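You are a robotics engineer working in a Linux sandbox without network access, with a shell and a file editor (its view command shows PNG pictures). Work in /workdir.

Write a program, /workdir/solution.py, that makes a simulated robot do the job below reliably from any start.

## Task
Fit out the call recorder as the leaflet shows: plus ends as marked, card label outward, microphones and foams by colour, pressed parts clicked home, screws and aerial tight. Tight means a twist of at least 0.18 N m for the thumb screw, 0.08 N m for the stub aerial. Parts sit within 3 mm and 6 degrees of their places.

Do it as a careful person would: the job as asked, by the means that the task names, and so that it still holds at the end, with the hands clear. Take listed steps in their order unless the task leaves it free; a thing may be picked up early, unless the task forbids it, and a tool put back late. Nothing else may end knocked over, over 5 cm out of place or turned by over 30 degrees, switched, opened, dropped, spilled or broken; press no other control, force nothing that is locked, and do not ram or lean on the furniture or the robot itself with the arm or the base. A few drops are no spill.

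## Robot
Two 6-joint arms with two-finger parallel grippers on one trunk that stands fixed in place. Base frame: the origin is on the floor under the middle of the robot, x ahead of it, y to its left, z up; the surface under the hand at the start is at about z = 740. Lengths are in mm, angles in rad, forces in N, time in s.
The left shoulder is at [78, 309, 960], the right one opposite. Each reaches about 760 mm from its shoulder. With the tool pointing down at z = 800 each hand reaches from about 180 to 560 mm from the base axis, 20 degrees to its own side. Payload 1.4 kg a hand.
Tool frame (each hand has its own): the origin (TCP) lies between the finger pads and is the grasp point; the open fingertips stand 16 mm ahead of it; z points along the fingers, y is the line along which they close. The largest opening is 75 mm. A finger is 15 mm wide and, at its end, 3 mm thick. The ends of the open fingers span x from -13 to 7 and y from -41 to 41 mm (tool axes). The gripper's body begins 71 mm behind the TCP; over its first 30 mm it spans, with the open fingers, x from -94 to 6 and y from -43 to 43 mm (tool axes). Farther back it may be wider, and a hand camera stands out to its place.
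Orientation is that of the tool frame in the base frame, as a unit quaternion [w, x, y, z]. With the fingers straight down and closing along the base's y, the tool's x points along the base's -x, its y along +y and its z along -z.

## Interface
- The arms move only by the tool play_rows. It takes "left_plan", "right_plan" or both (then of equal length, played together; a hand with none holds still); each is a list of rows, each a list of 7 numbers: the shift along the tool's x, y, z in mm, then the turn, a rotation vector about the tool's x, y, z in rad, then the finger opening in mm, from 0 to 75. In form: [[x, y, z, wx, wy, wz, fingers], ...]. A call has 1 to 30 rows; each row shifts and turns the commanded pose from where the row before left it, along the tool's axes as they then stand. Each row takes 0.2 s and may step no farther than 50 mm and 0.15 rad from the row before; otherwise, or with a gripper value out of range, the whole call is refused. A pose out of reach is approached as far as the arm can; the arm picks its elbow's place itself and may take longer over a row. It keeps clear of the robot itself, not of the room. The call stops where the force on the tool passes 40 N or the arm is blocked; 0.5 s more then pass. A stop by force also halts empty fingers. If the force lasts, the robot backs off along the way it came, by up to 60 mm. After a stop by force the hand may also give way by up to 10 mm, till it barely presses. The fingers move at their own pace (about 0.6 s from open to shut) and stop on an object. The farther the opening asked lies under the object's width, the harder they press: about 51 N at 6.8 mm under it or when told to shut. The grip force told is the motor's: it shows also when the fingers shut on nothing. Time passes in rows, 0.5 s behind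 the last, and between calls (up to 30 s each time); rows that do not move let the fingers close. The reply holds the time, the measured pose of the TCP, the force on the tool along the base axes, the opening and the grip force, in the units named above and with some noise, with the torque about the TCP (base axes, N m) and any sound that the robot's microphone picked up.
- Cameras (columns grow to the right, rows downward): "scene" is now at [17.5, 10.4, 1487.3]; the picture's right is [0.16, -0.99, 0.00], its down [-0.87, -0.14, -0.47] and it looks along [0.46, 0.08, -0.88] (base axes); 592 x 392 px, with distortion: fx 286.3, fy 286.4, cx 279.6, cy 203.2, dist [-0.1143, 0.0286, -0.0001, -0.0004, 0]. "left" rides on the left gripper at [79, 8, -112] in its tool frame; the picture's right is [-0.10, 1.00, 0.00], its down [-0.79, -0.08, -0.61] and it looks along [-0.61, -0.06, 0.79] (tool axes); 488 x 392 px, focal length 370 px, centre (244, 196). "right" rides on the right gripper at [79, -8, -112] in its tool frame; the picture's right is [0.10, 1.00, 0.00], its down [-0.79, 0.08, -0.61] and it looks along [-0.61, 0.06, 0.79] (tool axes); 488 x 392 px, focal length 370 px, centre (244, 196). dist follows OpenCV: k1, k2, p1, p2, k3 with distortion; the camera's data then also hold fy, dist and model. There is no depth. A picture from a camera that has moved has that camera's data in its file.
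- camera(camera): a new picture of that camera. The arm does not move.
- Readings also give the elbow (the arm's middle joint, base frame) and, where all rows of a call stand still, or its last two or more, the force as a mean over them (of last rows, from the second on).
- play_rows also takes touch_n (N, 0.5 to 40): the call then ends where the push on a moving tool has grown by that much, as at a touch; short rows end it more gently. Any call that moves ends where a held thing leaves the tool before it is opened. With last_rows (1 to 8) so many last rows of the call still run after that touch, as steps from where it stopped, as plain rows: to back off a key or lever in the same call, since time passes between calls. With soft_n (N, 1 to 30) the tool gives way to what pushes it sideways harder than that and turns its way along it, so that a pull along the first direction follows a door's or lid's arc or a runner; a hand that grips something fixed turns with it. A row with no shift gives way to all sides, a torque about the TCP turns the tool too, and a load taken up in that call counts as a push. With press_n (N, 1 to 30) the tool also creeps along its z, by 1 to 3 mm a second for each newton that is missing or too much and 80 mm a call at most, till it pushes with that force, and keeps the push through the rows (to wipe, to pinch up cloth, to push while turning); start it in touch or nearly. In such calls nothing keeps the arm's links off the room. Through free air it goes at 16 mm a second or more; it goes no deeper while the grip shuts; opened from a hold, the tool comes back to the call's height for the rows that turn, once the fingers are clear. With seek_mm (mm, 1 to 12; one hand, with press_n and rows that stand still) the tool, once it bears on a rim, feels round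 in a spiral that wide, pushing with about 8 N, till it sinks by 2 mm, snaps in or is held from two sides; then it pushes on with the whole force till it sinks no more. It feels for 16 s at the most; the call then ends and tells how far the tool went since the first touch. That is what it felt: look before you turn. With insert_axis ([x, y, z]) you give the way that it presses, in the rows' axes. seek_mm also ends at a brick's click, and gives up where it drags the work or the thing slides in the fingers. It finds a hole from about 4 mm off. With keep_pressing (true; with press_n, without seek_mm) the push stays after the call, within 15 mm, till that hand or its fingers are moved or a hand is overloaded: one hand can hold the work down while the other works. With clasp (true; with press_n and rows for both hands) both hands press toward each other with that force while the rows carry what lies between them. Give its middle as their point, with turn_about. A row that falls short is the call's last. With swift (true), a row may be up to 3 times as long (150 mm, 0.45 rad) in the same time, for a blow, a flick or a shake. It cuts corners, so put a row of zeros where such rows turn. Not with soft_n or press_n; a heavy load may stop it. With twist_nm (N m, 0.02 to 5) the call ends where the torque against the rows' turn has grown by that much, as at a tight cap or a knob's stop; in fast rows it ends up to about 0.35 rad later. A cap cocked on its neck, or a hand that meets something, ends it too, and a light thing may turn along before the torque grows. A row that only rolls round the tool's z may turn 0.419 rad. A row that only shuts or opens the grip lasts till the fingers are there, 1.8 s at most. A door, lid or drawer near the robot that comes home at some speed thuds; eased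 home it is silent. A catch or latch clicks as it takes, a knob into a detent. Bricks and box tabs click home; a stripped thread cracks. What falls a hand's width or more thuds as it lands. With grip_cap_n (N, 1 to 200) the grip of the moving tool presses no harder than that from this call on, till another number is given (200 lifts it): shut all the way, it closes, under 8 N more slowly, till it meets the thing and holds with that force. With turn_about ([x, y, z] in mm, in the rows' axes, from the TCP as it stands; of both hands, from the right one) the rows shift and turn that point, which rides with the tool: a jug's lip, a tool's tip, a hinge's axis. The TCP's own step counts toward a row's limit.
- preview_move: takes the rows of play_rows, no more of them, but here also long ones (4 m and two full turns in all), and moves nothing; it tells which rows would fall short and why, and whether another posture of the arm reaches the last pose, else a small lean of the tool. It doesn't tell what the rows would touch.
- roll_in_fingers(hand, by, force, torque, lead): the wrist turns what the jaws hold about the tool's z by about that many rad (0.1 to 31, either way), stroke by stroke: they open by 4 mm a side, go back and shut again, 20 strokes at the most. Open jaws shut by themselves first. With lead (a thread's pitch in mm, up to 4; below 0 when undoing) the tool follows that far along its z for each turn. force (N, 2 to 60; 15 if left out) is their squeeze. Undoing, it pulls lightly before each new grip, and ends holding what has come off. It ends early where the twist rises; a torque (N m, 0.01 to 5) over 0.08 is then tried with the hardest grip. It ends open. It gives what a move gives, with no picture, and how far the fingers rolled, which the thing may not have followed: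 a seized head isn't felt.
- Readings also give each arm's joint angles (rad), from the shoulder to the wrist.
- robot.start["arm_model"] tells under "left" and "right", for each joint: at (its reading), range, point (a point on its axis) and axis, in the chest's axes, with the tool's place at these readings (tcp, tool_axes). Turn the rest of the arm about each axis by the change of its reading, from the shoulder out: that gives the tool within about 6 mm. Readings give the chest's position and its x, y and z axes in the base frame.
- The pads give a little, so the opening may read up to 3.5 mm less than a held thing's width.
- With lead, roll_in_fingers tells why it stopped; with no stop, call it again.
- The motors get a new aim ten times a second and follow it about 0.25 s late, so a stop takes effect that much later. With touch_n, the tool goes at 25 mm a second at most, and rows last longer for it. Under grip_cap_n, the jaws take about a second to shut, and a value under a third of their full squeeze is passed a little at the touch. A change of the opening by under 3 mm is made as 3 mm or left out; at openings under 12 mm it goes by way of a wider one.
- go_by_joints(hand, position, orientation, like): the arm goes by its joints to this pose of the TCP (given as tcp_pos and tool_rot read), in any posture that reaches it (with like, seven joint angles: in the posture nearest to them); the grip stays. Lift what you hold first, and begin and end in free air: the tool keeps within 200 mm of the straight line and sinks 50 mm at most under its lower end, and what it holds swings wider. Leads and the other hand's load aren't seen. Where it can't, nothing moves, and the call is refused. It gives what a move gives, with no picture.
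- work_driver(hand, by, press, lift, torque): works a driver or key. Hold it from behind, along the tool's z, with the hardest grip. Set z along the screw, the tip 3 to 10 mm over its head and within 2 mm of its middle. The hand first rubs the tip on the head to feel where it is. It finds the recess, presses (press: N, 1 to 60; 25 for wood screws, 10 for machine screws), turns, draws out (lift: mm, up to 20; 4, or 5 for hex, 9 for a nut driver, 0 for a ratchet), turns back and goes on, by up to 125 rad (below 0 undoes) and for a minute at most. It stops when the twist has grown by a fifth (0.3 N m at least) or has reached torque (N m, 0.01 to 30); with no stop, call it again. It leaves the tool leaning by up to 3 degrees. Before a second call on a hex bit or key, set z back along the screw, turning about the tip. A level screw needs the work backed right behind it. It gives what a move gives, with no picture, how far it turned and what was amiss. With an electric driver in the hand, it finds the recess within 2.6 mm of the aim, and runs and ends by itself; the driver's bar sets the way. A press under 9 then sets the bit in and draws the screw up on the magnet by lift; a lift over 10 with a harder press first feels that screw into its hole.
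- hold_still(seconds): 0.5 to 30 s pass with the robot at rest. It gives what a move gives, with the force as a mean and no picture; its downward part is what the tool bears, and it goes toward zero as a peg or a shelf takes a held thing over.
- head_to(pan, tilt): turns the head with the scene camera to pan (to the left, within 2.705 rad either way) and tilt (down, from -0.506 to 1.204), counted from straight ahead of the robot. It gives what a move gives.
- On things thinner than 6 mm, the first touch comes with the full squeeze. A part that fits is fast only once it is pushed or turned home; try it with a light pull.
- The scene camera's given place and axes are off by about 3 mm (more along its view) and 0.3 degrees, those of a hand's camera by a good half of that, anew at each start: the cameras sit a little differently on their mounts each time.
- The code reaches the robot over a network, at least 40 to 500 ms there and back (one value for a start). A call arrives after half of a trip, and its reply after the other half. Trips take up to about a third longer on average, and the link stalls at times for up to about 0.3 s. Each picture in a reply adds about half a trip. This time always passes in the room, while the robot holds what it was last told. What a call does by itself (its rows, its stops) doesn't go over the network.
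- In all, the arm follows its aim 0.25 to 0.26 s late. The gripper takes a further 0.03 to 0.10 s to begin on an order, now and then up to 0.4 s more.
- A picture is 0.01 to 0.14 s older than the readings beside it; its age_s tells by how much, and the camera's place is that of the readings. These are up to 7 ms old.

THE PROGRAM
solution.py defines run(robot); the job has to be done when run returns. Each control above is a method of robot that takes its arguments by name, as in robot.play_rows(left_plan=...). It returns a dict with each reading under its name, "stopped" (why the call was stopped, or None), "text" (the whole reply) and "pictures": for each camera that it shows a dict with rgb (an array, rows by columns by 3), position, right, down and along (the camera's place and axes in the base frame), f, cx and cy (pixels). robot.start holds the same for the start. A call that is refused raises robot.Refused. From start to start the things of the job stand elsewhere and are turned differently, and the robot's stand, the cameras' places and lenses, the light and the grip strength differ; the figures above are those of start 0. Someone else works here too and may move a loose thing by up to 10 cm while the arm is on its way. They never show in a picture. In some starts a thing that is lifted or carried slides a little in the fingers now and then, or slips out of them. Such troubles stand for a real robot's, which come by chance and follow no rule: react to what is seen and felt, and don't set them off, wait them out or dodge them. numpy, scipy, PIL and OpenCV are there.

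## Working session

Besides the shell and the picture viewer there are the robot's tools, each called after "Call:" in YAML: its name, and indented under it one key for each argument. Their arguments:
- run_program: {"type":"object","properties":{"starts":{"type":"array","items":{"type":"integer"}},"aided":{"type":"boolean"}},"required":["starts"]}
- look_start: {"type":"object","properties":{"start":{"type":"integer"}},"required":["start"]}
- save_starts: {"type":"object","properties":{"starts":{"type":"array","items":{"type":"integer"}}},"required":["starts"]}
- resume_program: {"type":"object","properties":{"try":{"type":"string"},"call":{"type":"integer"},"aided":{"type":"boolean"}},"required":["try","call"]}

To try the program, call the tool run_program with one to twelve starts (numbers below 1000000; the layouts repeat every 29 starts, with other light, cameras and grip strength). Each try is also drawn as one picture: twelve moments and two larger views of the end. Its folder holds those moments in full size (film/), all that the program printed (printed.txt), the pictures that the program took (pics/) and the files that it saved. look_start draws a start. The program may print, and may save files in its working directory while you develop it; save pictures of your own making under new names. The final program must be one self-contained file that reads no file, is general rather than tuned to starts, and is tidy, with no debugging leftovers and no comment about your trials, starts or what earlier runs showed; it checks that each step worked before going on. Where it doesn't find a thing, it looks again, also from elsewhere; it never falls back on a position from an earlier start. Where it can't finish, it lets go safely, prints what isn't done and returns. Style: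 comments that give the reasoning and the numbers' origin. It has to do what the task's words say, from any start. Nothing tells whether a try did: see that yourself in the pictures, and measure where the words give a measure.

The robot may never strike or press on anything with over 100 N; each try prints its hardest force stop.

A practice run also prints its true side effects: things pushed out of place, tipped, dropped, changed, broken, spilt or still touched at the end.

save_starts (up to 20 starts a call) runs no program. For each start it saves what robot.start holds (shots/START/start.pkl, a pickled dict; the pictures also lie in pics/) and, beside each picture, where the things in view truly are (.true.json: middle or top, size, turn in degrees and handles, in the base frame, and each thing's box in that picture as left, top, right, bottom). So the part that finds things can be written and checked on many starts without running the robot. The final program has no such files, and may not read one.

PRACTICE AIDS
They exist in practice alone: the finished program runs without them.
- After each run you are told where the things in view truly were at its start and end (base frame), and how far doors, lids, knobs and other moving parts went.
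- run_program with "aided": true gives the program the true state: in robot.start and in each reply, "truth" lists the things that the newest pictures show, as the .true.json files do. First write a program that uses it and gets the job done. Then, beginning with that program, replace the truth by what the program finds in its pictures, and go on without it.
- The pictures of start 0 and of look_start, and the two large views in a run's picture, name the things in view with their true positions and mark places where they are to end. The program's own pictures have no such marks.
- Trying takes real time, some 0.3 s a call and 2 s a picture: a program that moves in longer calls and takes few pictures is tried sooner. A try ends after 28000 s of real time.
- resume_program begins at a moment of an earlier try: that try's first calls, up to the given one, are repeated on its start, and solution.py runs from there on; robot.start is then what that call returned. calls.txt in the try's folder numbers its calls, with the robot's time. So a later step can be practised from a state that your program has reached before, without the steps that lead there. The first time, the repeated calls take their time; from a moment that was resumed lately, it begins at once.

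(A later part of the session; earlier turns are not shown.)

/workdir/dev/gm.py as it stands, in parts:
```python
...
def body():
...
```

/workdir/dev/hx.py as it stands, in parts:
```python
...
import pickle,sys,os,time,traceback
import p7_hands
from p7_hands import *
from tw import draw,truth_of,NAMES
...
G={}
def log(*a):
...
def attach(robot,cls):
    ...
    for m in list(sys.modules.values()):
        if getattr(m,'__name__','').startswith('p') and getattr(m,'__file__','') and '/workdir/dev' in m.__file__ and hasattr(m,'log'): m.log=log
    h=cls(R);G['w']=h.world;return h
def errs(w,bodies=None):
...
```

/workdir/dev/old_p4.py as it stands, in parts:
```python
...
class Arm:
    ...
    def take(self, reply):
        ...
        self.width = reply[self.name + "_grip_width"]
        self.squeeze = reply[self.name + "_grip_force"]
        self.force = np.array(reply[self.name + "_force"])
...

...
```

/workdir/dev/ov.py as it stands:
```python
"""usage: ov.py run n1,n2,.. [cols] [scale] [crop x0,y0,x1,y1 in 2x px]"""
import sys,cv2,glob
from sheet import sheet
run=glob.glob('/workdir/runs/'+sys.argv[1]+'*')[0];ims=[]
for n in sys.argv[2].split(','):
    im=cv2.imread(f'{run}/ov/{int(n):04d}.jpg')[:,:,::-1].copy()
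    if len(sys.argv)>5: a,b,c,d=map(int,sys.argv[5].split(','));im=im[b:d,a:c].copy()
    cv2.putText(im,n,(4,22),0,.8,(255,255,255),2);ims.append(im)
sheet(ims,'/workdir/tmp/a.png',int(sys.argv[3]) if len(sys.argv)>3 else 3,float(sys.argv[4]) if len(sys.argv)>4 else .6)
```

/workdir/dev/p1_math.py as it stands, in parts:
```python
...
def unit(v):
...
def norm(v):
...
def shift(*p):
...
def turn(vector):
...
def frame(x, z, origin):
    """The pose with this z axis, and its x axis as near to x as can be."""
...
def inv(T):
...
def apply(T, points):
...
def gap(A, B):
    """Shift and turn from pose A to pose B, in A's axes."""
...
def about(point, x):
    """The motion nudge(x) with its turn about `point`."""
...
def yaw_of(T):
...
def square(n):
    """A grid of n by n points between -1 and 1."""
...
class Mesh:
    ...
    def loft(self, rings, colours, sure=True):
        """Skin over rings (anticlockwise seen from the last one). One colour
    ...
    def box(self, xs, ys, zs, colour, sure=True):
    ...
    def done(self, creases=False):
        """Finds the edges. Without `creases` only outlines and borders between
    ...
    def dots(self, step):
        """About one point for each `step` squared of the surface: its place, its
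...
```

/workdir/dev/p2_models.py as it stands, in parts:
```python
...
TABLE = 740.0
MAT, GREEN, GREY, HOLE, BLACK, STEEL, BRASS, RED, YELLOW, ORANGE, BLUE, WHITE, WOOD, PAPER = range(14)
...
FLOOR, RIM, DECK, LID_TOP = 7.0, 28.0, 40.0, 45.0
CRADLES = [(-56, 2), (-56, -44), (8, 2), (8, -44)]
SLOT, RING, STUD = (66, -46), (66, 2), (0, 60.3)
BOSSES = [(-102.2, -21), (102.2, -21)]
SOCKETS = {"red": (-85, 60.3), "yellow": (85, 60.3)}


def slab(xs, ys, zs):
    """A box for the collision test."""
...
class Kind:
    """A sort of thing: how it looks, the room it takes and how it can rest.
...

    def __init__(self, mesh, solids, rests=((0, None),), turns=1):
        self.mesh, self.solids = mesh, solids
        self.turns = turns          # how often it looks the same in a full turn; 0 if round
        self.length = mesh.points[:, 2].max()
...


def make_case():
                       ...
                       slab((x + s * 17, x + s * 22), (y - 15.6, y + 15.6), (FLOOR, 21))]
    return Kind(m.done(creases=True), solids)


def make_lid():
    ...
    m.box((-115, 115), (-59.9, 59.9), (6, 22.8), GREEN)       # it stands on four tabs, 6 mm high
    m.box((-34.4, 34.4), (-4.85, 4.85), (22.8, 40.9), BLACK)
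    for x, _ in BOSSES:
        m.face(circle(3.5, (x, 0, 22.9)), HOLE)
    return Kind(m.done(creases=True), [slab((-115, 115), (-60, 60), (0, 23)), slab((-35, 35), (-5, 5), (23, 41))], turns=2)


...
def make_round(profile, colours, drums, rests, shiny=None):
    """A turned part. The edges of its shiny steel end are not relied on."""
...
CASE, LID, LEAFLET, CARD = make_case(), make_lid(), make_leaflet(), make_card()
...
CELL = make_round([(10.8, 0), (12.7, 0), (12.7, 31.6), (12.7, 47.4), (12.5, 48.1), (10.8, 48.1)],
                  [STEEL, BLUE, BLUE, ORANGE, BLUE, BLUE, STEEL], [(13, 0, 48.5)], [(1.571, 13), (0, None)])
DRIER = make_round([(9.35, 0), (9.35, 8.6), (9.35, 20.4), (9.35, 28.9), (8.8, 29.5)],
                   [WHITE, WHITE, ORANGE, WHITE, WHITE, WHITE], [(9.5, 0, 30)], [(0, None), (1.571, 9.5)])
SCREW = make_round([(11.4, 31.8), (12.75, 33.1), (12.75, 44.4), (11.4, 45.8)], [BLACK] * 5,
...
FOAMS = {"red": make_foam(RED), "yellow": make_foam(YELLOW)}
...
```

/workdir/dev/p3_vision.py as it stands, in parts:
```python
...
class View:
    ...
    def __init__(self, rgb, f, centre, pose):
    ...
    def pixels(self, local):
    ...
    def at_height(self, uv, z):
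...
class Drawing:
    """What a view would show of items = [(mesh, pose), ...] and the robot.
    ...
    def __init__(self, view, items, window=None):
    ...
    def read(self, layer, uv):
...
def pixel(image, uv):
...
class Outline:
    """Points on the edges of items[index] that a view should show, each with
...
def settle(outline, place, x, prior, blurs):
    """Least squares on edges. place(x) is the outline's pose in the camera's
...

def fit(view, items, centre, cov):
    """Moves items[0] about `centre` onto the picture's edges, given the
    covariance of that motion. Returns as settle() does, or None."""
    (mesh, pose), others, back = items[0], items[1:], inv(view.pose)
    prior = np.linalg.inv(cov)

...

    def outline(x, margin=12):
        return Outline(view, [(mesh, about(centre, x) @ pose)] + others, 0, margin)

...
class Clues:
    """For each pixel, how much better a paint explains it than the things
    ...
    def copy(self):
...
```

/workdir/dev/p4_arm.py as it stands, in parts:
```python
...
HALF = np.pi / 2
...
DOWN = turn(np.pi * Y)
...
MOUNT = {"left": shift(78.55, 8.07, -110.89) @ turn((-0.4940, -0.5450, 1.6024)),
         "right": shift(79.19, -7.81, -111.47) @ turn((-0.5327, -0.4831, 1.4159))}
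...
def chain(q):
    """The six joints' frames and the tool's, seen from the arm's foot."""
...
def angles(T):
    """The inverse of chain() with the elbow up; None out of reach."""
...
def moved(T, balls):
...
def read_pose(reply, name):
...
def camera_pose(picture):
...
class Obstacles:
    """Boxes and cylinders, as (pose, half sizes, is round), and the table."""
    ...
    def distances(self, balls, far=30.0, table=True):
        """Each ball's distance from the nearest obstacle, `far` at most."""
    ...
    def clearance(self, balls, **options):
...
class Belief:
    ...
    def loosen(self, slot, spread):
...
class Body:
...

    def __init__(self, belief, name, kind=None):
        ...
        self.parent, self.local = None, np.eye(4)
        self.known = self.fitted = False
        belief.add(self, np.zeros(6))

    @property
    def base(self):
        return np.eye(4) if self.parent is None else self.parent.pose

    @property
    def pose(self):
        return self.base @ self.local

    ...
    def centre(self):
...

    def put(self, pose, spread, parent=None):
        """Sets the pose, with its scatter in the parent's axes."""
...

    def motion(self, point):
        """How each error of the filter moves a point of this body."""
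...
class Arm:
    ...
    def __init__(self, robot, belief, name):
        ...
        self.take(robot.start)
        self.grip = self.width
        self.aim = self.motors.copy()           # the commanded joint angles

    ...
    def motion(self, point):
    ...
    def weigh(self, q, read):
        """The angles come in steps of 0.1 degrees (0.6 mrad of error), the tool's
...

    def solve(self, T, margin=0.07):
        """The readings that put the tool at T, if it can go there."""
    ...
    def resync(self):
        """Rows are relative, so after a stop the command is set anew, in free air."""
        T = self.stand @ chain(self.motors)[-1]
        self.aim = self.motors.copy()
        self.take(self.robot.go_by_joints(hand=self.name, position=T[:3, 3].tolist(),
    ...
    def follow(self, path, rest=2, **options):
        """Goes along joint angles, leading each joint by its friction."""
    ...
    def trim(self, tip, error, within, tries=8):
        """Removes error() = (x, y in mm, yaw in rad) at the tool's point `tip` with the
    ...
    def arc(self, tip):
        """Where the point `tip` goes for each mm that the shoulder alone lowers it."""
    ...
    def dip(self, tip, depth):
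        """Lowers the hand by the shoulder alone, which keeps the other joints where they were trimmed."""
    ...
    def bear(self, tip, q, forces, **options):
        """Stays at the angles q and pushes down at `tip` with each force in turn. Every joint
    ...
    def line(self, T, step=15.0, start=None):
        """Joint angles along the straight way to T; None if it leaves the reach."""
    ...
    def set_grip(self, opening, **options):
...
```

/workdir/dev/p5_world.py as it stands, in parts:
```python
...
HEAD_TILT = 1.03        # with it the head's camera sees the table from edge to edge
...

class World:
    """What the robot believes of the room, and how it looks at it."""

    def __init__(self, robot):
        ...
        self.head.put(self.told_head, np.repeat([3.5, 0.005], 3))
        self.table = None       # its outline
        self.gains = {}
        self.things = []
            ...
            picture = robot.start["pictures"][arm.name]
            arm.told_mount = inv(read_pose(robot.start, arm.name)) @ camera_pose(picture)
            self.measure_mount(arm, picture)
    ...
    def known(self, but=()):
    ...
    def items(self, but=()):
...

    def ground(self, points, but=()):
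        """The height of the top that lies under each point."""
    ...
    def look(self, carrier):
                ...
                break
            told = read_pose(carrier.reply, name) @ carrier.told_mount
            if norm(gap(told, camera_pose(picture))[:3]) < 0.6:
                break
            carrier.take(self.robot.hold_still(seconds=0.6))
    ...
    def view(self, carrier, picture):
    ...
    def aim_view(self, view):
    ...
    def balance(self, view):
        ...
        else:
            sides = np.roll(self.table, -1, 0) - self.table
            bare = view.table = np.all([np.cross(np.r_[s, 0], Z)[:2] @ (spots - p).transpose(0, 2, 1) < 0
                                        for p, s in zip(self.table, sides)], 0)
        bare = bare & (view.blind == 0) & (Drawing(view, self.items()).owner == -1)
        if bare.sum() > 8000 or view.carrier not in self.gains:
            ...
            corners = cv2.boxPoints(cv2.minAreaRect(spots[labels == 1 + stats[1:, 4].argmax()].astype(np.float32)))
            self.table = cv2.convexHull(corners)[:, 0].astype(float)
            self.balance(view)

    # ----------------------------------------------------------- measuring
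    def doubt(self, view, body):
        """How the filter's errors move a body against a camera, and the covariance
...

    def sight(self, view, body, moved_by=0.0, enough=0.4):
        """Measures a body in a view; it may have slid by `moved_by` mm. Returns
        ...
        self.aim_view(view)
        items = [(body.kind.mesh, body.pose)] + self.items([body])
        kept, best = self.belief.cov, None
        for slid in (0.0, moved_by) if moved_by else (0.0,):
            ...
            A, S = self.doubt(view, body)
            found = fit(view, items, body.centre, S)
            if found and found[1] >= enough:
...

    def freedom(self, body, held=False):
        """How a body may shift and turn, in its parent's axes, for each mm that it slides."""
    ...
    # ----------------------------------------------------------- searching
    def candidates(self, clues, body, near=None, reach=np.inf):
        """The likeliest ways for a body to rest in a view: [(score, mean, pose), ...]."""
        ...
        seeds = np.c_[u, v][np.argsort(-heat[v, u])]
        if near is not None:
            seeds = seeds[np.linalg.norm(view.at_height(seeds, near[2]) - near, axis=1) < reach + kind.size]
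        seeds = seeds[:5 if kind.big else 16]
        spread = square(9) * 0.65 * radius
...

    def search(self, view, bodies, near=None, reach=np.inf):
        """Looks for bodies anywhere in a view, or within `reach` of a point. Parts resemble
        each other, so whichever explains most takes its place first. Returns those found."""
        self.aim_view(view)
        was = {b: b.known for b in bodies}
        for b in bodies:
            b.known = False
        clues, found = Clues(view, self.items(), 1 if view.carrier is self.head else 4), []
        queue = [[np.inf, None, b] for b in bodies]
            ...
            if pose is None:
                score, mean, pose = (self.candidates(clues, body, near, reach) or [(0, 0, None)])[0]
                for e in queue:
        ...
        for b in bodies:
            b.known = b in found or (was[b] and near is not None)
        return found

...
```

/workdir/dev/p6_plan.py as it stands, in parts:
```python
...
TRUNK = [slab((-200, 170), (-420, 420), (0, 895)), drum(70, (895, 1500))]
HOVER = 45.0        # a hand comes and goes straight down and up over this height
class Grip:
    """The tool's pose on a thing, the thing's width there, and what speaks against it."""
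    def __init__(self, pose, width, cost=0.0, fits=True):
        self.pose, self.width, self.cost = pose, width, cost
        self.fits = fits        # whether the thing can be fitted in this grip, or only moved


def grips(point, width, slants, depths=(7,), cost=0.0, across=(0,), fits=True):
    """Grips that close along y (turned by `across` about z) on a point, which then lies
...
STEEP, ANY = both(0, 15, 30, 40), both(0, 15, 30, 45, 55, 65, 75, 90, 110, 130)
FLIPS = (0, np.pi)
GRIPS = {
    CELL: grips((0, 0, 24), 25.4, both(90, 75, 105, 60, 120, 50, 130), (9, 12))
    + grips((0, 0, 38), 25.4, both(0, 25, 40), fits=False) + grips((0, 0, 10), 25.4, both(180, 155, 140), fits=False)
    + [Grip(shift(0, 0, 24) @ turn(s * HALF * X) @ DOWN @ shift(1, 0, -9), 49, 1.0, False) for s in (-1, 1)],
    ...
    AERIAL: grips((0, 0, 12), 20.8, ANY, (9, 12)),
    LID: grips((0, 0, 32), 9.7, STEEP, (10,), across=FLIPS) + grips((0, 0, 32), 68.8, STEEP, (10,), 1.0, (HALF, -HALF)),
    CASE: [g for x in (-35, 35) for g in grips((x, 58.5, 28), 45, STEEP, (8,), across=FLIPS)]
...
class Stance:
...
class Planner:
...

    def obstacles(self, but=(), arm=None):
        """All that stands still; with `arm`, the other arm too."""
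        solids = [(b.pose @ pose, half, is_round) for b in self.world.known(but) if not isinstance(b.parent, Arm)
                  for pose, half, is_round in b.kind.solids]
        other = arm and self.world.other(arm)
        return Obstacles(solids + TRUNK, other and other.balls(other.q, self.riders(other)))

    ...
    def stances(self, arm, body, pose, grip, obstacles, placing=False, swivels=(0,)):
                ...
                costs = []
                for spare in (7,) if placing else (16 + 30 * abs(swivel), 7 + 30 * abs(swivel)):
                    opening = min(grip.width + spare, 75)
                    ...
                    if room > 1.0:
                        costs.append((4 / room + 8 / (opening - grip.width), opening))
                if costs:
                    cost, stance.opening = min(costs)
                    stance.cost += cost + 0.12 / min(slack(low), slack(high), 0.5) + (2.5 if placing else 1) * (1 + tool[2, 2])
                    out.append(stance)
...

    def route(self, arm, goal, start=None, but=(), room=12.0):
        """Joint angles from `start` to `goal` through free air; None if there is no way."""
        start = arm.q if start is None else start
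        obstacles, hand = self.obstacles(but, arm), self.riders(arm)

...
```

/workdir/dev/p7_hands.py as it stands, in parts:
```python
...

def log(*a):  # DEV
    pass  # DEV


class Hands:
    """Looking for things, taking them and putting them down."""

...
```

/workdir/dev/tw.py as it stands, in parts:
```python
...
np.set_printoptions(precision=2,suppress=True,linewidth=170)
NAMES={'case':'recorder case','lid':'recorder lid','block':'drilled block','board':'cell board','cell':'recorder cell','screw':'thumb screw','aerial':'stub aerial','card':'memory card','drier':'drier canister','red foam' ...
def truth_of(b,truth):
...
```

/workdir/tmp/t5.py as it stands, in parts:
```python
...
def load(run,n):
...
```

View /workdir/runs/013_start55/film.png

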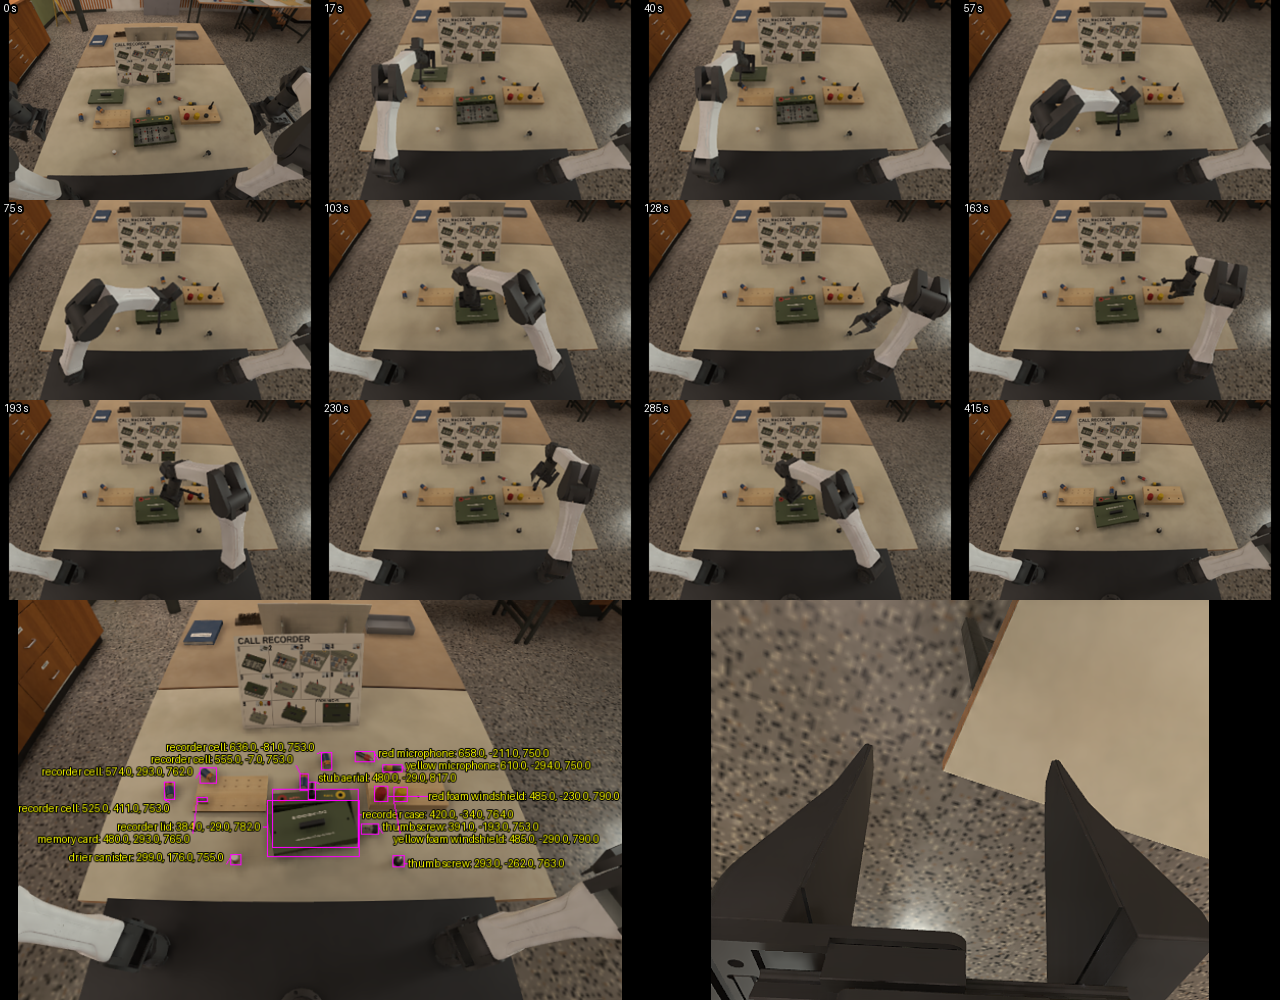

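```bash
cd /workdir && cat tmp/t5.py && python - <<'E'
import sys,cv2,glob,pickle,numpy as np
sys.path.insert(0,'dev')
from sheet import sheet
from p2_models import *
ims=[]
im=cv2.imread('runs/013_start55/ov/0074.jpg')[:,:,::-1];ims.append(cv2.resize(im[110:470,340:700],None,fx=1.3,fy=1.3))
im=cv2.imread('runs/013_start55/ov/0066.jpg')[:,:,::-1];ims.append(cv2.resize(im[60:420,340:700],None,fx=1.3,fy=1.3))
c=[]
for f in glob.glob('runs/01[23]*/ov/*.pkl'):
    d=pickle.load(open(f,'rb'))
    if 'drier' not in d['things']: continue
    p=apply(inv(d['pose'])@d['things']['drier'],(0,0,15));u=p[:2]/p[2]*d['f']+d['centre']
    if p[2]>0 and 30<u[0]<458 and 30<u[1]<250: c.append((p[2],f,u,d))
c.sort(key=lambda c:c[0])
for z,f,u,d in c[:12:2]:
    r=int(24*370/z);im=cv2.getRectSubPix(d['raw'],(2*r,2*r),tuple(u));ims.append(cv2.resize(im[::-1,::-1],(468,468),interpolation=cv2.INTER_CUBIC));print(f,z)
sheet(ims,'tmp/a.png',4)
E
```

```text
import sys; sys.path.insert(0,'/workdir/dev')
from tw import *
import glob
KIND={'case':CASE,'lid':LID,'block':BLOCK,'board':BOARD,'leaflet':LEAFLET,'cell':CELL,'screw':SCREW,'aerial':AERIAL,'card':CARD,'drier':DRIER}
def kind_of(n): return KIND.get(n.split()[0]) or (FOAMS if 'foam' in n else MICROPHONES)[n.split()[0]]
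def load(run,n):
    D=pickle.load(open(glob.glob(f'/workdir/runs/{run}*/ov/{n:04d}.pkl')[0],'rb'));v=View(D['raw'].astype(np.float32),D['f'],D['centre'],D['pose']);v.develop(D['gain'])
    k=D['cam']=='right'
    if D['cam']!='head': v.robot=[(FINGERS[s],inv(D['mounts'][k])@shift(0,s*D['widths'][k]/2,0)) for s in(-1,1)]+[(BODY,inv(D['mounts'][k]))]
    return v,D
def refit(run,n,name,sp=(3,3,1,.02,.02,.03)):
    v,D=load(run,n);k=kind_of(name);T=D['things'][name];items=[(k.mesh,T)]+[(kind_of(m).mesh,P) for m,P in D['things'].items() if m!=name]
    r=fit(v,items,apply(T,k.middle),np.diag(np.square(sp)));print(run,n,name,r and (r[0],round(r[1],2)))
if __name__=='__main__':
    for a in[('012_start36',88,'drier'),('012_start36',91,'drier'),('012_start36',115,'drier'),('012_start36',50,'board'),('012_start36',58,'card'),('012_start36',23,'cell 1'),('012_start36',101,'case'),('012_start46',40,'board')]: refit(*a)
runs/012_start36/ov/0101.pkl 148.84307302229905
runs/012_start36/ov/0098.pkl 149.49667898279026
runs/012_start36/ov/0115.pkl 160.58233786155878
runs/013_start43/ov/0015.pkl 662.2772071168968
```

View /workdir/tmp/a.png

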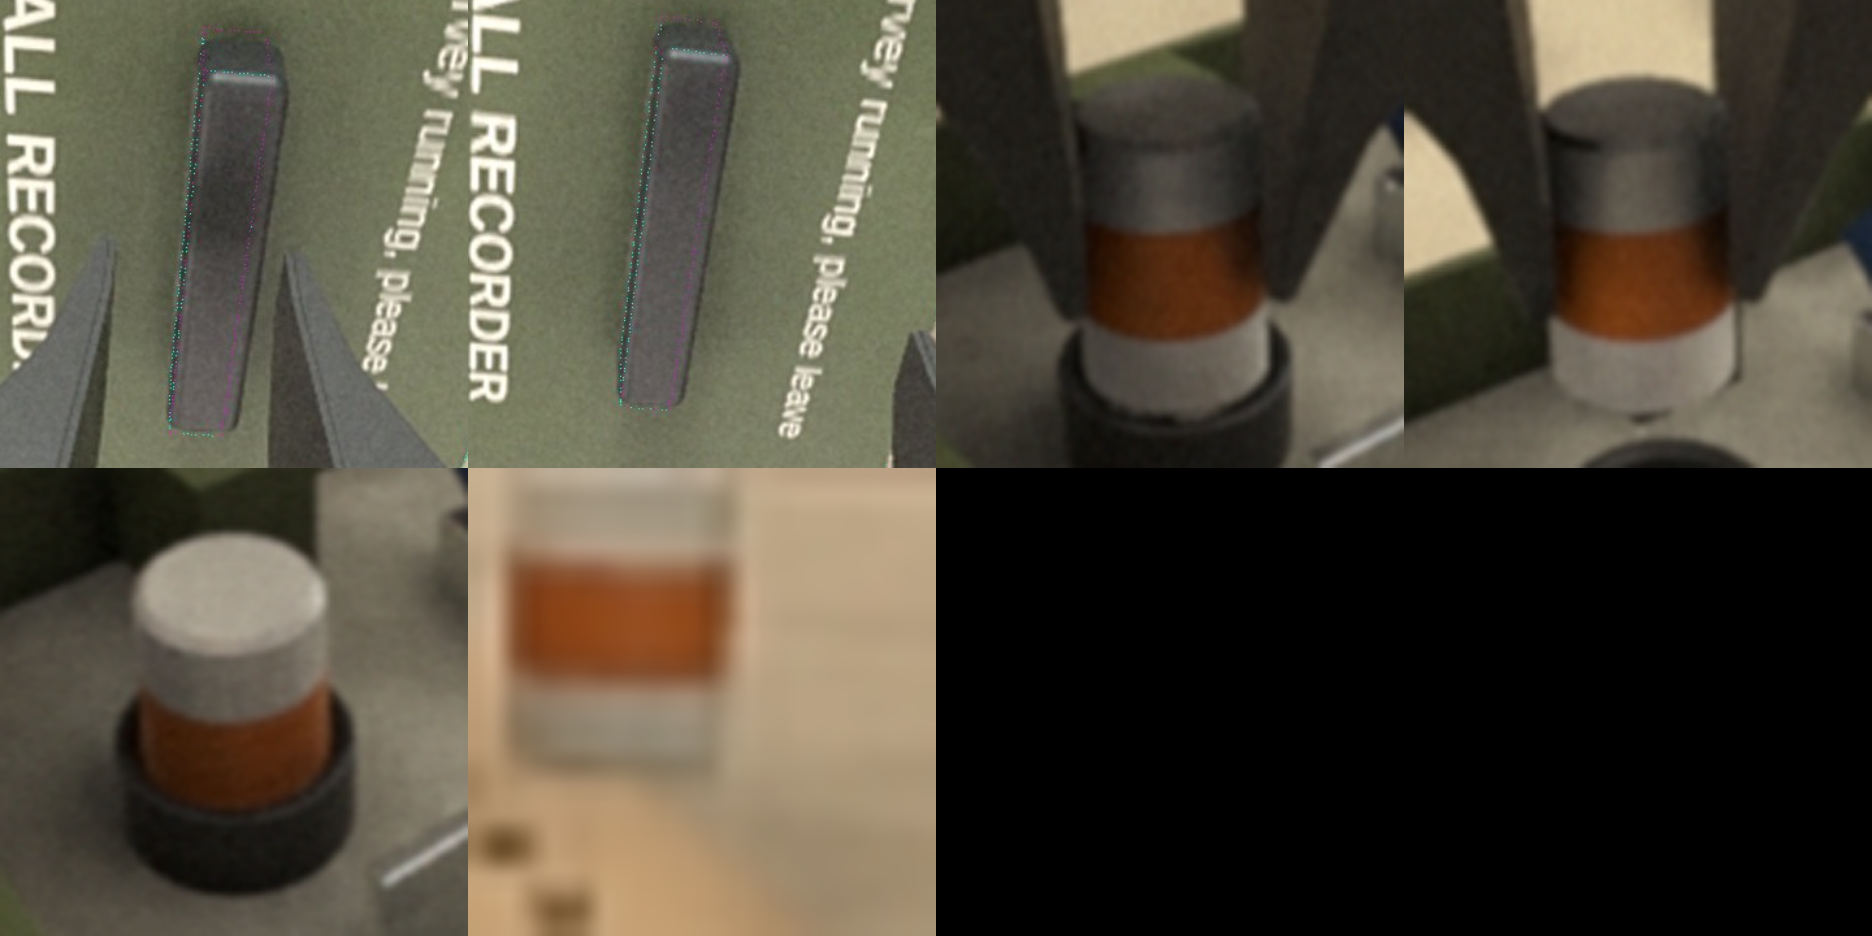

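```bash
cd /workdir
python - <<'E'
import re
p='/workdir/dev/p2_models.py';s=open(p).read()
s=s.replace('''    def __init__(self, mesh, solids, rests=((0, None),), turns=1):
        self.mesh, self.solids = mesh, solids
''','''    def __init__(self, mesh, solids, rests=((0, None),), turns=1, weight=0.0):
        self.mesh, self.solids, self.weight = mesh, solids, weight      # the weight in N, where it matters
''')
s=s.replace("return Kind(m.done(creases=True), solids)","return Kind(m.done(creases=True), solids, weight=8.5)")
s=s.replace('''    m.box((-34.4, 34.4), (-4.85, 4.85), (22.8, 40.9), BLACK)
''','''    m.loft([[(d - 35, d - 7, z), (35 - d, d - 7, z), (35 - d, 7 - d, z), (d - 35, 7 - d, z)]
            for d, z in ((0.3, 22.8), (0.3, 39.3), (1.7, 41))], [None, BLACK, BLACK, BLACK])       # the handle
''')
s=s.replace("[slab((-115, 115), (-60, 60), (0, 23)), slab((-35, 35), (-5, 5), (23, 41))], turns=2)","[slab((-115, 115), (-60, 60), (0, 23)), slab((-35, 35), (-7, 7), (23, 41))],\n                turns=2, weight=2.2)")
s=s.replace('''DRIER = make_round([(9.35, 0), (9.35, 8.6), (9.35, 20.4), (9.35, 28.9), (8.8, 29.5)],
                   [WHITE, WHITE, ORANGE, WHITE, WHITE, WHITE],''','''DRIER = make_round([(8.7, 0), (9.35, 0.7), (9.35, 9.1), (9.35, 20.9), (9.35, 29.3), (8.7, 30)],
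                   [WHITE, WHITE, WHITE, ORANGE, WHITE, WHITE, WHITE],''')
open(p,'w').write(s)

p='/workdir/dev/p3_vision.py';s=open(p).read()
s=s.replace('''def fit(view, items, centre, cov):
    """Moves items[0] about `centre` onto the picture's edges, given the
    covariance of that motion. Returns as settle() does, or None."""
    (mesh, pose), others, back = items[0], items[1:], inv(view.pose)
''','''def fit(view, moving, others, centre, cov):
    """Moves the first of the items `moving` about `centre` onto the picture's edges, given
    the covariance of that motion; the rest ride on it. Returns as settle() does, or None."""
    pose, back = moving[0][1], inv(view.pose)
''')
s=s.replace("return Outline(view, [(mesh, about(centre, x) @ pose)] + others, 0, margin)","return Outline(view, [(mesh, about(centre, x) @ T) for mesh, T in moving] + others, 0, margin)")
open(p,'w').write(s)

p='/workdir/dev/p4_arm.py';s=open(p).read()
s=s.replace("        self.grip = self.width\n","        self.grip = min(self.width, 75)\n")
s=s.replace("        self.known = self.fitted = False\n","        self.known = self.sure = False      # sure: a hand's camera has seen it there\n")
s=s.replace('''    def put(self, pose, spread, parent=None):''','''    def rides(self, other):
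        return self.parent is other or (isinstance(self.parent, Body) and self.parent.rides(other))

    def put(self, pose, spread, parent=None):''')
s=s.replace('''    def solve(self, T, margin=0.07):''','''    @property
    def told(self):
        """The tool's pose as the robot itself reckons it."""
        return self.stand @ chain(self.motors)[-1]

    def solve(self, T, margin=0.07):''')
s=s.replace('''        T = self.stand @ chain(self.motors)[-1]
        self.aim''','''        T = self.told
        self.aim''')
open(p,'w').write(s)

p='/workdir/dev/p5_world.py';s=open(p).read()
s=s.replace("arm.told_mount = inv(read_pose(robot.start, arm.name)) @ camera_pose(picture)","arm.told_mount = inv(arm.told) @ camera_pose(picture)")
s=s.replace('''            told = read_pose(carrier.reply, name) @ carrier.told_mount
            if norm(gap(told, camera_pose(picture))[:3]) < 0.6:
''','''            log("still?", gap(carrier.told @ carrier.told_mount, camera_pose(picture)) * (1, 1, 1, 1e3, 1e3, 1e3))  # DEV
            if norm(gap(carrier.told @ carrier.told_mount, camera_pose(picture))[:3]) < 0.8:
''')
s=s.replace('''        items = [(body.kind.mesh, body.pose)] + self.items([body])
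        kept''','''        group = [body] + [b for b in self.known() if b.rides(body)]
        moving, others = [(b.kind.mesh, b.pose) for b in group], self.items(group)
        kept''')
s=s.replace("found = fit(view, items, body.centre, S)","found = fit(view, moving, others, body.centre, S)")
s=s.replace('''class World:
''','''def log(*a):  # DEV
    pass  # DEV


class World:
''')
open(p,'w').write(s)
p='/workdir/dev/p6_plan.py';s=open(p).read()
s=s.replace("LID: grips((0, 0, 32), 9.7, STEEP, (10,), across=FLIPS) + grips((0, 0, 32), 68.8, STEEP, (10,), 1.0, (HALF, -HALF)),","LID: grips((0, 0, 33), 14, STEEP, (10,), across=FLIPS) + grips((0, 0, 33), 70, STEEP, (10,), 1.0, (HALF, -HALF)),")
open(p,'w').write(s)
p='/workdir/tmp/t5.py';s=open(p).read()
s=s.replace("r=fit(v,items,","r=fit(v,items[:1],items[1:],")
open(p,'w').write(s)
E
python dev/ov.py 013_start45 123,139,147,186,201,237,246,249 4 .5
```

```text
(no output)
```

View /workdir/tmp/a.png

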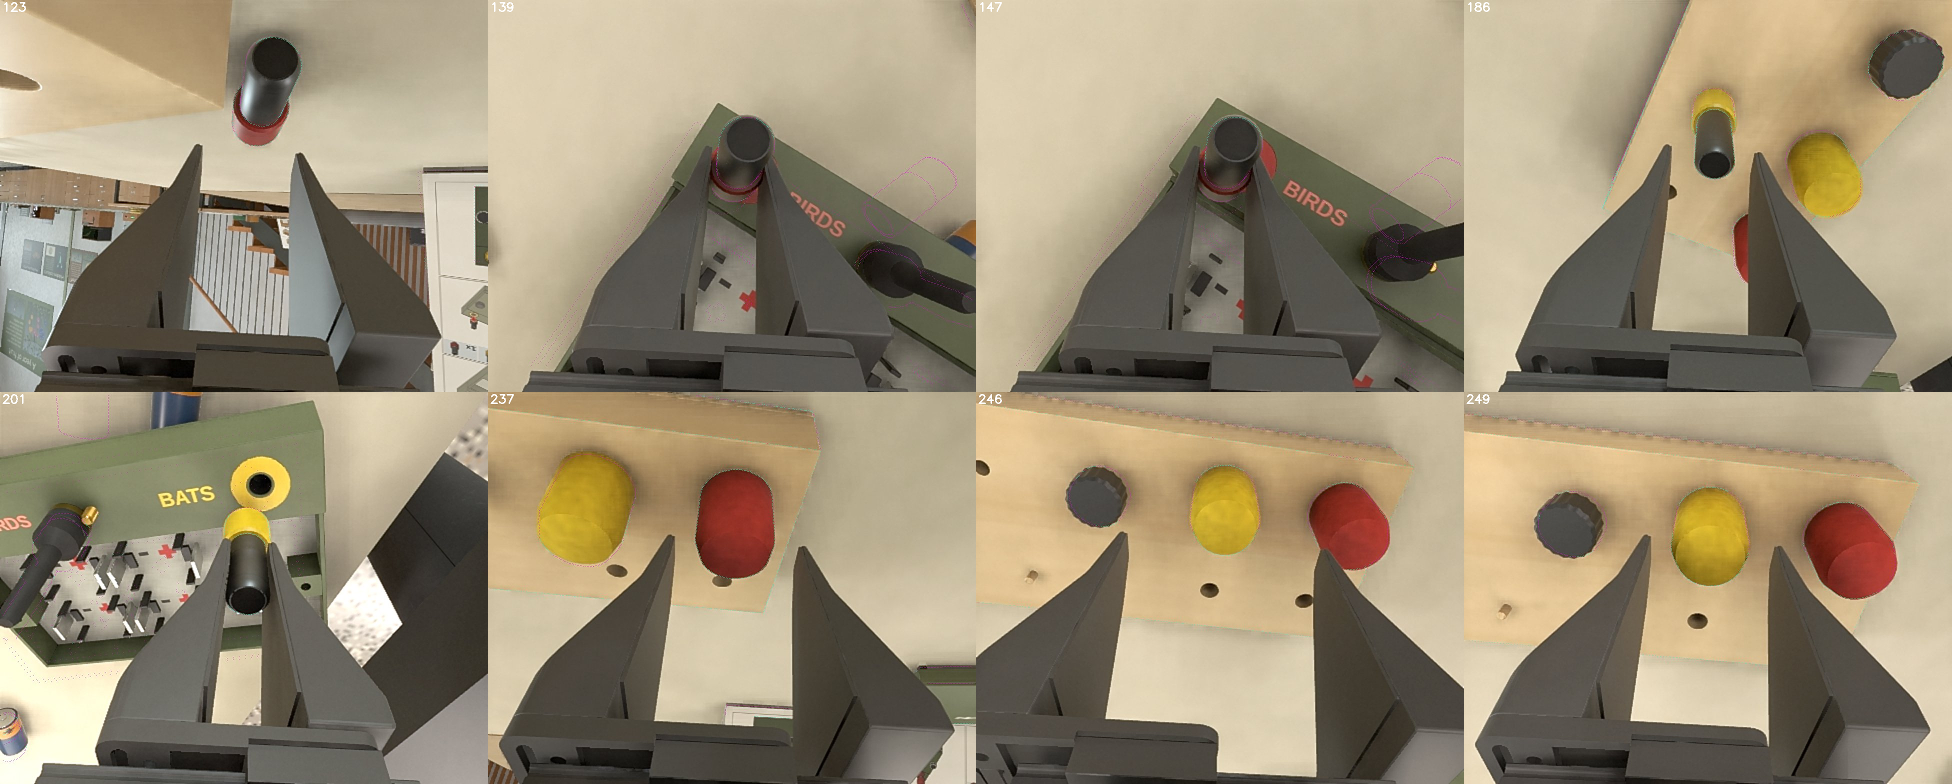

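```bash
cd /workdir && cat > tmp/t6.py <<'E'
import sys; sys.path.insert(0,'/workdir/tmp')
from t5 import *
import collections
rng=np.random.default_rng(0);R=collections.defaultdict(lambda:([],[]))
files=sorted(f for r in sys.argv[1].split(',') for f in glob.glob(f'/workdir/runs/{r}*/ov/*.pkl'))[::int(sys.argv[2])]
for f in files:
    v,D=load(f.split('/')[3],int(f[-8:-4]))
    things={n:T for n,T in D['things'].items()}
    its=[(kind_of(m).mesh,P) for m,P in things.items()];dr=Drawing(v,its)
    for i,(n,T) in enumerate(things.items()):
        k=kind_of(n)
        if n in('leaflet',) : continue
        c=apply(T,k.middle);z=norm(c-v.pose[:3,3])
        tn=NAMES.get(n) or NAMES.get(n.split()[0]);tr=[t for t in D['truth'] or [] if t['name']==tn and norm(c-t['centre'])<9]
        if not tr or z>450 or (dr.owner==i).sum()<(0.5*(k.size*v.f/z)**2 if not k.big else 8000): continue
        oth=its[:i]+its[i+1:];cov=np.diag(np.square((4,4,1,.04,.04,.14) if not k.big else (4,4,1,.005,.005,.02)))
        r=fit(v,[its[i]],oth,c,cov);R[n.rstrip(' 1234')][0].append(round(r[1],2) if r else 0)
        if r and r[1]<.4: print(f[14:],n,round(r[1],2))
        a=rng.uniform(0,6.28);S=shift(45*np.cos(a),45*np.sin(a),0)
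        r=fit(v,[(k.mesh,S@T)],oth,apply(S,c),cov)
        if r and norm(apply(S,c)+r[0][:3]-c)>12: R[n.rstrip(' 1234')][1].append(round(r[1],2))
for n,(p,q) in R.items(): print(n,len(p),'pos',np.percentile(p,(0,10,50,90)),'neg',len(q),np.percentile(q or [0],(50,90,100)))
E
time python tmp/t6.py 012,013 2
```

```text
012_start46/ov/0070.pkl case 0.33
013_start43/ov/0023.pkl block 0.39
013_start45/ov/0096.pkl red microphone 0.15
013_start55/ov/0113.pkl yellow foam 0.36
013_start55/ov/0113.pkl yellow microphone 0.1
013_start55/ov/0132.pkl case 0.4
013_start55/ov/0158.pkl case 0.37
case 17 pos [0.33 0.39 0.67 0.75] neg 17 [0.11 0.24 0.32]
cell 20 pos [0.46 0.56 0.69 0.77] neg 12 [0.17 0.33 0.55]
red foam 12 pos [0.46 0.76 0.78 0.87] neg 9 [0.08 0.59 0.81]
yellow foam 10 pos [0.36 0.4  0.62 0.81] neg 5 [0.05 0.09 0.09]
board 2 pos [0.57 0.57 0.57 0.58] neg 2 [0.24 0.25 0.25]
block 10 pos [0.39 0.47 0.6  0.7 ] neg 10 [0.21 0.41 0.46]
drier 8 pos [0.5  0.54 0.67 0.74] neg 5 [0.08 0.16 0.2 ]
red microphone 5 pos [0.15 0.32 0.74 0.8 ] neg 4 [0.18 0.54 0.67]
aerial 9 pos [0.6  0.6  0.72 0.8 ] neg 9 [0.13 0.2  0.29]
yellow microphone 5 pos [0.1  0.28 0.57 0.68] neg 5 [0.04 0.14 0.17]
screw 6 pos [0.76 0.76 0.79 0.8 ] neg 5 [0.02 0.08 0.11]
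lid 8 pos [0.52 0.53 0.68 0.74] neg 8 [0.27 0.33 0.38]
real	0m18.557s
user	0m18.521s
sys	0m0.469s
```

```bash
cd /workdir && python - <<'E'
p='/workdir/dev/p5_world.py';s=open(p).read()
s=s.replace("def sight(self, view, body, moved_by=0.0, enough=0.4):","def sight(self, view, body, moved_by=0.0, enough=0.33):")
s=s.replace('''    def freedom(self, body, held=False):''','''    def shares(self, view):
        """How much of each known thing a view should show, 0 to 1; nothing of small things far off."""
        self.aim_view(view)
        things, owner, out = self.known(), Drawing(view, self.items()).owner, {}
        for body in things:
            local = apply(inv(view.pose) @ body.pose, body.kind.dots[0])
            uv = view.pixels(local)
            own = [k for k, b in enumerate(things) if b is body or b.rides(body)]
            out[body] = np.mean(((uv > 2) & (uv < view.size - 3)).all(1) & (local[:, 2] < (700 if body.kind.big else 480))
                                & (local[:, 2] > 40) & np.isin(pixel(owner, uv), own) & (pixel(view.blind, uv) == 0))
        return out

    def review(self, view):
        """Measures all that a hand's view should show, and searches it for what is missing."""
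        shares = self.shares(view)
        for body in self.known([self.leaflet]):
            if shares[body] > (0.25 if body.kind.big else 0.55) and not (body.fitted and not body.kind.big):
                if self.sight(view, body, 3 if body.sure else 6, 0.4 if body.kind.big else 0.33):
                    body.sure = True
                elif shares[body] > (0.6 if body.kind.big else 0.7) and not (body.fitted or isinstance(body.parent, Arm)):
                    self.lose(body)
        for body in self.search(view, [b for b in self.things if not b.known and not b.kind.big]):
            if self.shares(view)[body] > 0.55:
                body.known = body.sure = bool(self.sight(view, body, 3))
        local = apply(inv(view.pose), self.spots)
        uv, drawing = view.pixels(local), Drawing(view, self.items())
        seen = (((uv > 25) & (uv < view.size - 25)).all(1) & (local[:, 2] > 0) & (local[:, 2] < 480)
                & (pixel(drawing.near, uv) * (local[:, 2] - 25) < 1) & (pixel(view.blind, uv) == 0))
        for body in self.things:
            body.unseen = body.unseen & ~seen

    def lose(self, body):
        """A thing isn't where it was thought to be; it may be anywhere."""
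        log("lost", body.name)
        if body.sure or body.unseen is None:
            body.unseen = np.ones(len(self.spots), bool)
        body.local, body.parent = body.pose, None
        body.known = body.sure = False

    def freedom(self, body, held=False):''')
s=s.replace('''            self.table = cv2.convexHull(corners)[:, 0].astype(float)
''','''            self.table = cv2.convexHull(corners)[:, 0].astype(float)
            spots = np.mgrid[150:850:50, -700:701:50, TABLE:TABLE + 1].reshape(3, -1).T
            self.spots = spots[self.inside(spots) > 10]
            self.spots[:, 2] += 15
''')
s=s.replace('''            sides = np.roll(self.table, -1, 0) - self.table
            bare = view.table = np.all([np.cross(np.r_[s, 0], Z)[:2] @ (spots - p).transpose(0, 2, 1) < 0
                                        for p, s in zip(self.table, sides)], 0)
''','''            bare = view.table = self.inside(spots) > 0
''')
s=s.replace('''    def ground(self, points, but=()):''','''    def held(self, arm):
        return next((b for b in self.things if b.parent is arm), None)

    def inside(self, points):
        """How far points lie inside the table's edge."""
        inward = unit(np.roll(self.table, -1, 0) - self.table) @ [[0, 1], [-1, 0]]
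        return (points[..., :2] @ inward.T - (self.table * inward).sum(1)).min(-1)

    def ground(self, points, but=()):''')
s=s.replace("        self.table = None       # its outline\n","        self.table = self.spots = None      # its outline, and points all over it\n")
s=s.replace('''            b.known = b in found or (was[b] and near is not None)
''','''            b.known = b in found
''').replace('''        was = {b: b.known for b in bodies}
''','').replace('''    def search(self, view, bodies, near=None, reach=np.inf):
        """Looks for bodies anywhere in a view, or within `reach` of a point. Parts resemble
        each other, so whichever explains most takes its place first. Returns those found."""
        self.aim_view(view)
        for b in bodies:
            b.known = False
''','''    def search(self, view, bodies):
        """Looks for unknown bodies anywhere in a view. Parts resemble each other,
        so whichever explains most takes its place first. Returns those found."""
        if not bodies:
            return []
        self.aim_view(view)
''').replace("self.candidates(clues, body, near, reach)","self.candidates(clues, body)").replace('''        for b in bodies:
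            b.known = b in found
        return found''','''        return found''').replace("def candidates(self, clues, body, near=None, reach=np.inf):","def candidates(self, clues, body):").replace('''        if near is not None:
            seeds = seeds[np.linalg.norm(view.at_height(seeds, near[2]) - near, axis=1) < reach + kind.size]
''','')
open(p,'w').write(s)
p='/workdir/dev/p4_arm.py';s=open(p).read()
s=s.replace("        self.known = self.sure = False      # sure: a hand's camera has seen it there\n","""        self.known = self.sure = self.fitted = False        # sure: a hand's camera has seen it there
        self.unseen = None      # which spots of the table are still to be searched for it
""")
open(p,'w').write(s)
E
cat > dev/p7_hands.py <<'E'
from p6_plan import *

# ---------------------------------------------------------------- handling


class Trouble(Exception):
    """A step did not come off; the robot looks again and tries anew."""


class Hands:
    """Looking for things, taking them and putting them down."""

    def __init__(self, robot):
        self.robot = robot
        self.world = World(robot)
        self.planner = Planner(self.world)
        self.glances = []       # (point, direction) of the looks taken so far
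        self.grips = {}         # the grip in which each arm last took something
        for arm in self.world.arms:
            arm.resync()

    # ------------------------------------------------------------ moving
    def park(self, arm):
        """Out to the side, where the head's camera sees past the arm; a full hand stays over the table."""
        place = (300, 500 * arm.side, 920) if self.world.held(arm) else (130, 560 * arm.side, 1010)
        q = angles(inv(arm.stand) @ shift(place) @ turn(arm.side * np.arctan2(abs(place[1]) - 300, place[0] - 60) * Z) @ DOWN)
        if np.abs(arm.q - q)[:3].max() > 0.1:
            self.travel(arm, q, rest=0)

    def go(self, arm, path, rest=2, **options):
        if path is None:
            raise Trouble("there is no way for the arm")
        if not arm.follow(path, rest, **options):
            raise Trouble(arm.reply["stopped"])

    def travel(self, arm, goal, rest=2):
        """Goes through free air. One arm works at a time."""
        if goal is None:
            raise Trouble("it is out of reach")
        self.go(arm, self.planner.route(arm, goal, 25.0) or self.planner.route(arm, goal, 10.0), rest)
        if rest > 1 and np.abs(arm.q - goal).max() > 0.05:
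            log("astray", arm.q - goal)
            if not self.world.held(arm):
                arm.resync()
            self.go(arm, [goal], rest)

    def glide(self, arm, T, step=10.0, rest=2):
        self.go(arm, arm.line(T, step), rest)

    def recover(self):
        """After any trouble: notes what has fallen, and raises the hands clear."""
        for arm in self.world.arms:
            arm.take(self.robot.hold_still(seconds=0.5))
            body = self.world.held(arm)
            if body and not self.gripping(arm, body, self.grips[arm]):
                self.world.lose(body)
                body = None
            arm.load = body.kind.weight if body else 0.0
            if not body and arm.reply[arm.name + "_grip_force"] > 1:
                arm.set_grip(min(arm.width + 10, 75), grip_cap_n=200)
            rise = TABLE + 130 - arm.pose[2, 3]
            if rise > 0:
                up = Stance(arm, None, arm.pose, 0, 0).raised(min(rise, 60))
                arm.follow(arm.line(up, 8) or [arm.q - (0, 0.1, 0, 0, 0, 0)])

    # ----------------------------------------------------------- looking
    def survey(self):
        """Searches the whole table with the head's camera for the things that are missing."""
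        world = self.world
        for arm in world.arms:
            self.park(arm)
        self.robot.head_to(pan=0.0, tilt=HEAD_TILT)
        view = world.look(world.head)
        for body in world.known([world.leaflet]):
            if body.kind.big:
                world.sight(view, body, enough=0.4)
        world.search(view, [b for b in world.things if not b.known and b is not world.card])
        log("survey", view)
        if world.card.unseen is None and world.board.known:
            # The card is too small for this camera, but its holder is at one end of the board.
            clues = Clues(view, world.items(), 1)
            maps, near = clues.maps(CARD), np.c_[square(5) * 3, np.zeros(25)]
            world.board.local = max((world.board.pose @ turn(a * Z) for a in FLIPS), key=lambda T: clues.weigh(
                CARD, maps, T, apply(T @ HOLDER, CARD.middle) + near)[0].max())
            world.card.put(world.board.pose @ HOLDER, np.r_[1, 1, 0.5, 0.02, 0.02, 0.02], world.board)
        for body in world.things:
            if body.unseen is None:
                body.unseen = np.ones(len(world.spots), bool)

    def inspect(self, point):
        """Looks at a point from 340 mm with a hand's camera, from a new side each time."""
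        world, options = self.world, []
        for arm in [a for a in world.arms if world.held(a)] or world.arms:
            ray = arm.mount[:3, :3] @ unit((0, -0.18, 1))       # the fingers hide the picture's lower half
            radial = turn(np.arctan2(*(point - arm.foot[:3, 3])[1::-1]) * Z)
            obstacles, hand = self.planner.obstacles(), self.planner.riders(arm)
            for tilt in (-0.35, 0, 0.3, 0.6):
                for spin in (0, -0.9, 0.9, -1.7, 1.7):
                    R = radial @ turn(-tilt * Y) @ turn(spin * Z) @ DOWN
                    way = apply(R, ray)
                    q = arm.solve(shift(point - apply(R, arm.mount[:3, 3]) - 340 * way) @ R, 0.15)
                    if q is not None and obstacles.clearance(arm.balls(q, hand), far=41) > 40:
                        stale = sum(max(0.7 - norm(way - w), 0) for p, w in self.glances if norm(p - point) < 60)
                        options.append((2 * way[2] + 2 * stale + 0.15 * norm(q - arm.q), len(options), arm, q, way))
        if not options:
            raise Trouble("there is no place to look from")
        _, _, arm, q, way = min(options)
        self.glances.append((point, way))
        self.park(world.other(arm))
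        if not world.held(arm):
            arm.grip = 75
        self.travel(arm, q)
        view = world.look(arm)
        world.review(view)
        log("inspect", arm.name, point, "doubt:", [b.name for b in world.things if not b.sure], view)

    def locate(self):
        """Makes sure of all things: first where each is thought to be, then where
        it was last, then by the head's camera, and at last all over the table."""
        world, looks, surveys = self.world, {}, 0
        while True:
            doubtful = [b for b in world.things if not b.sure and b is not world.leaflet]
            body = next((b for b in doubtful if b.known), None) or next((b for b in doubtful if b.unseen.any()), None)
            if body is None:
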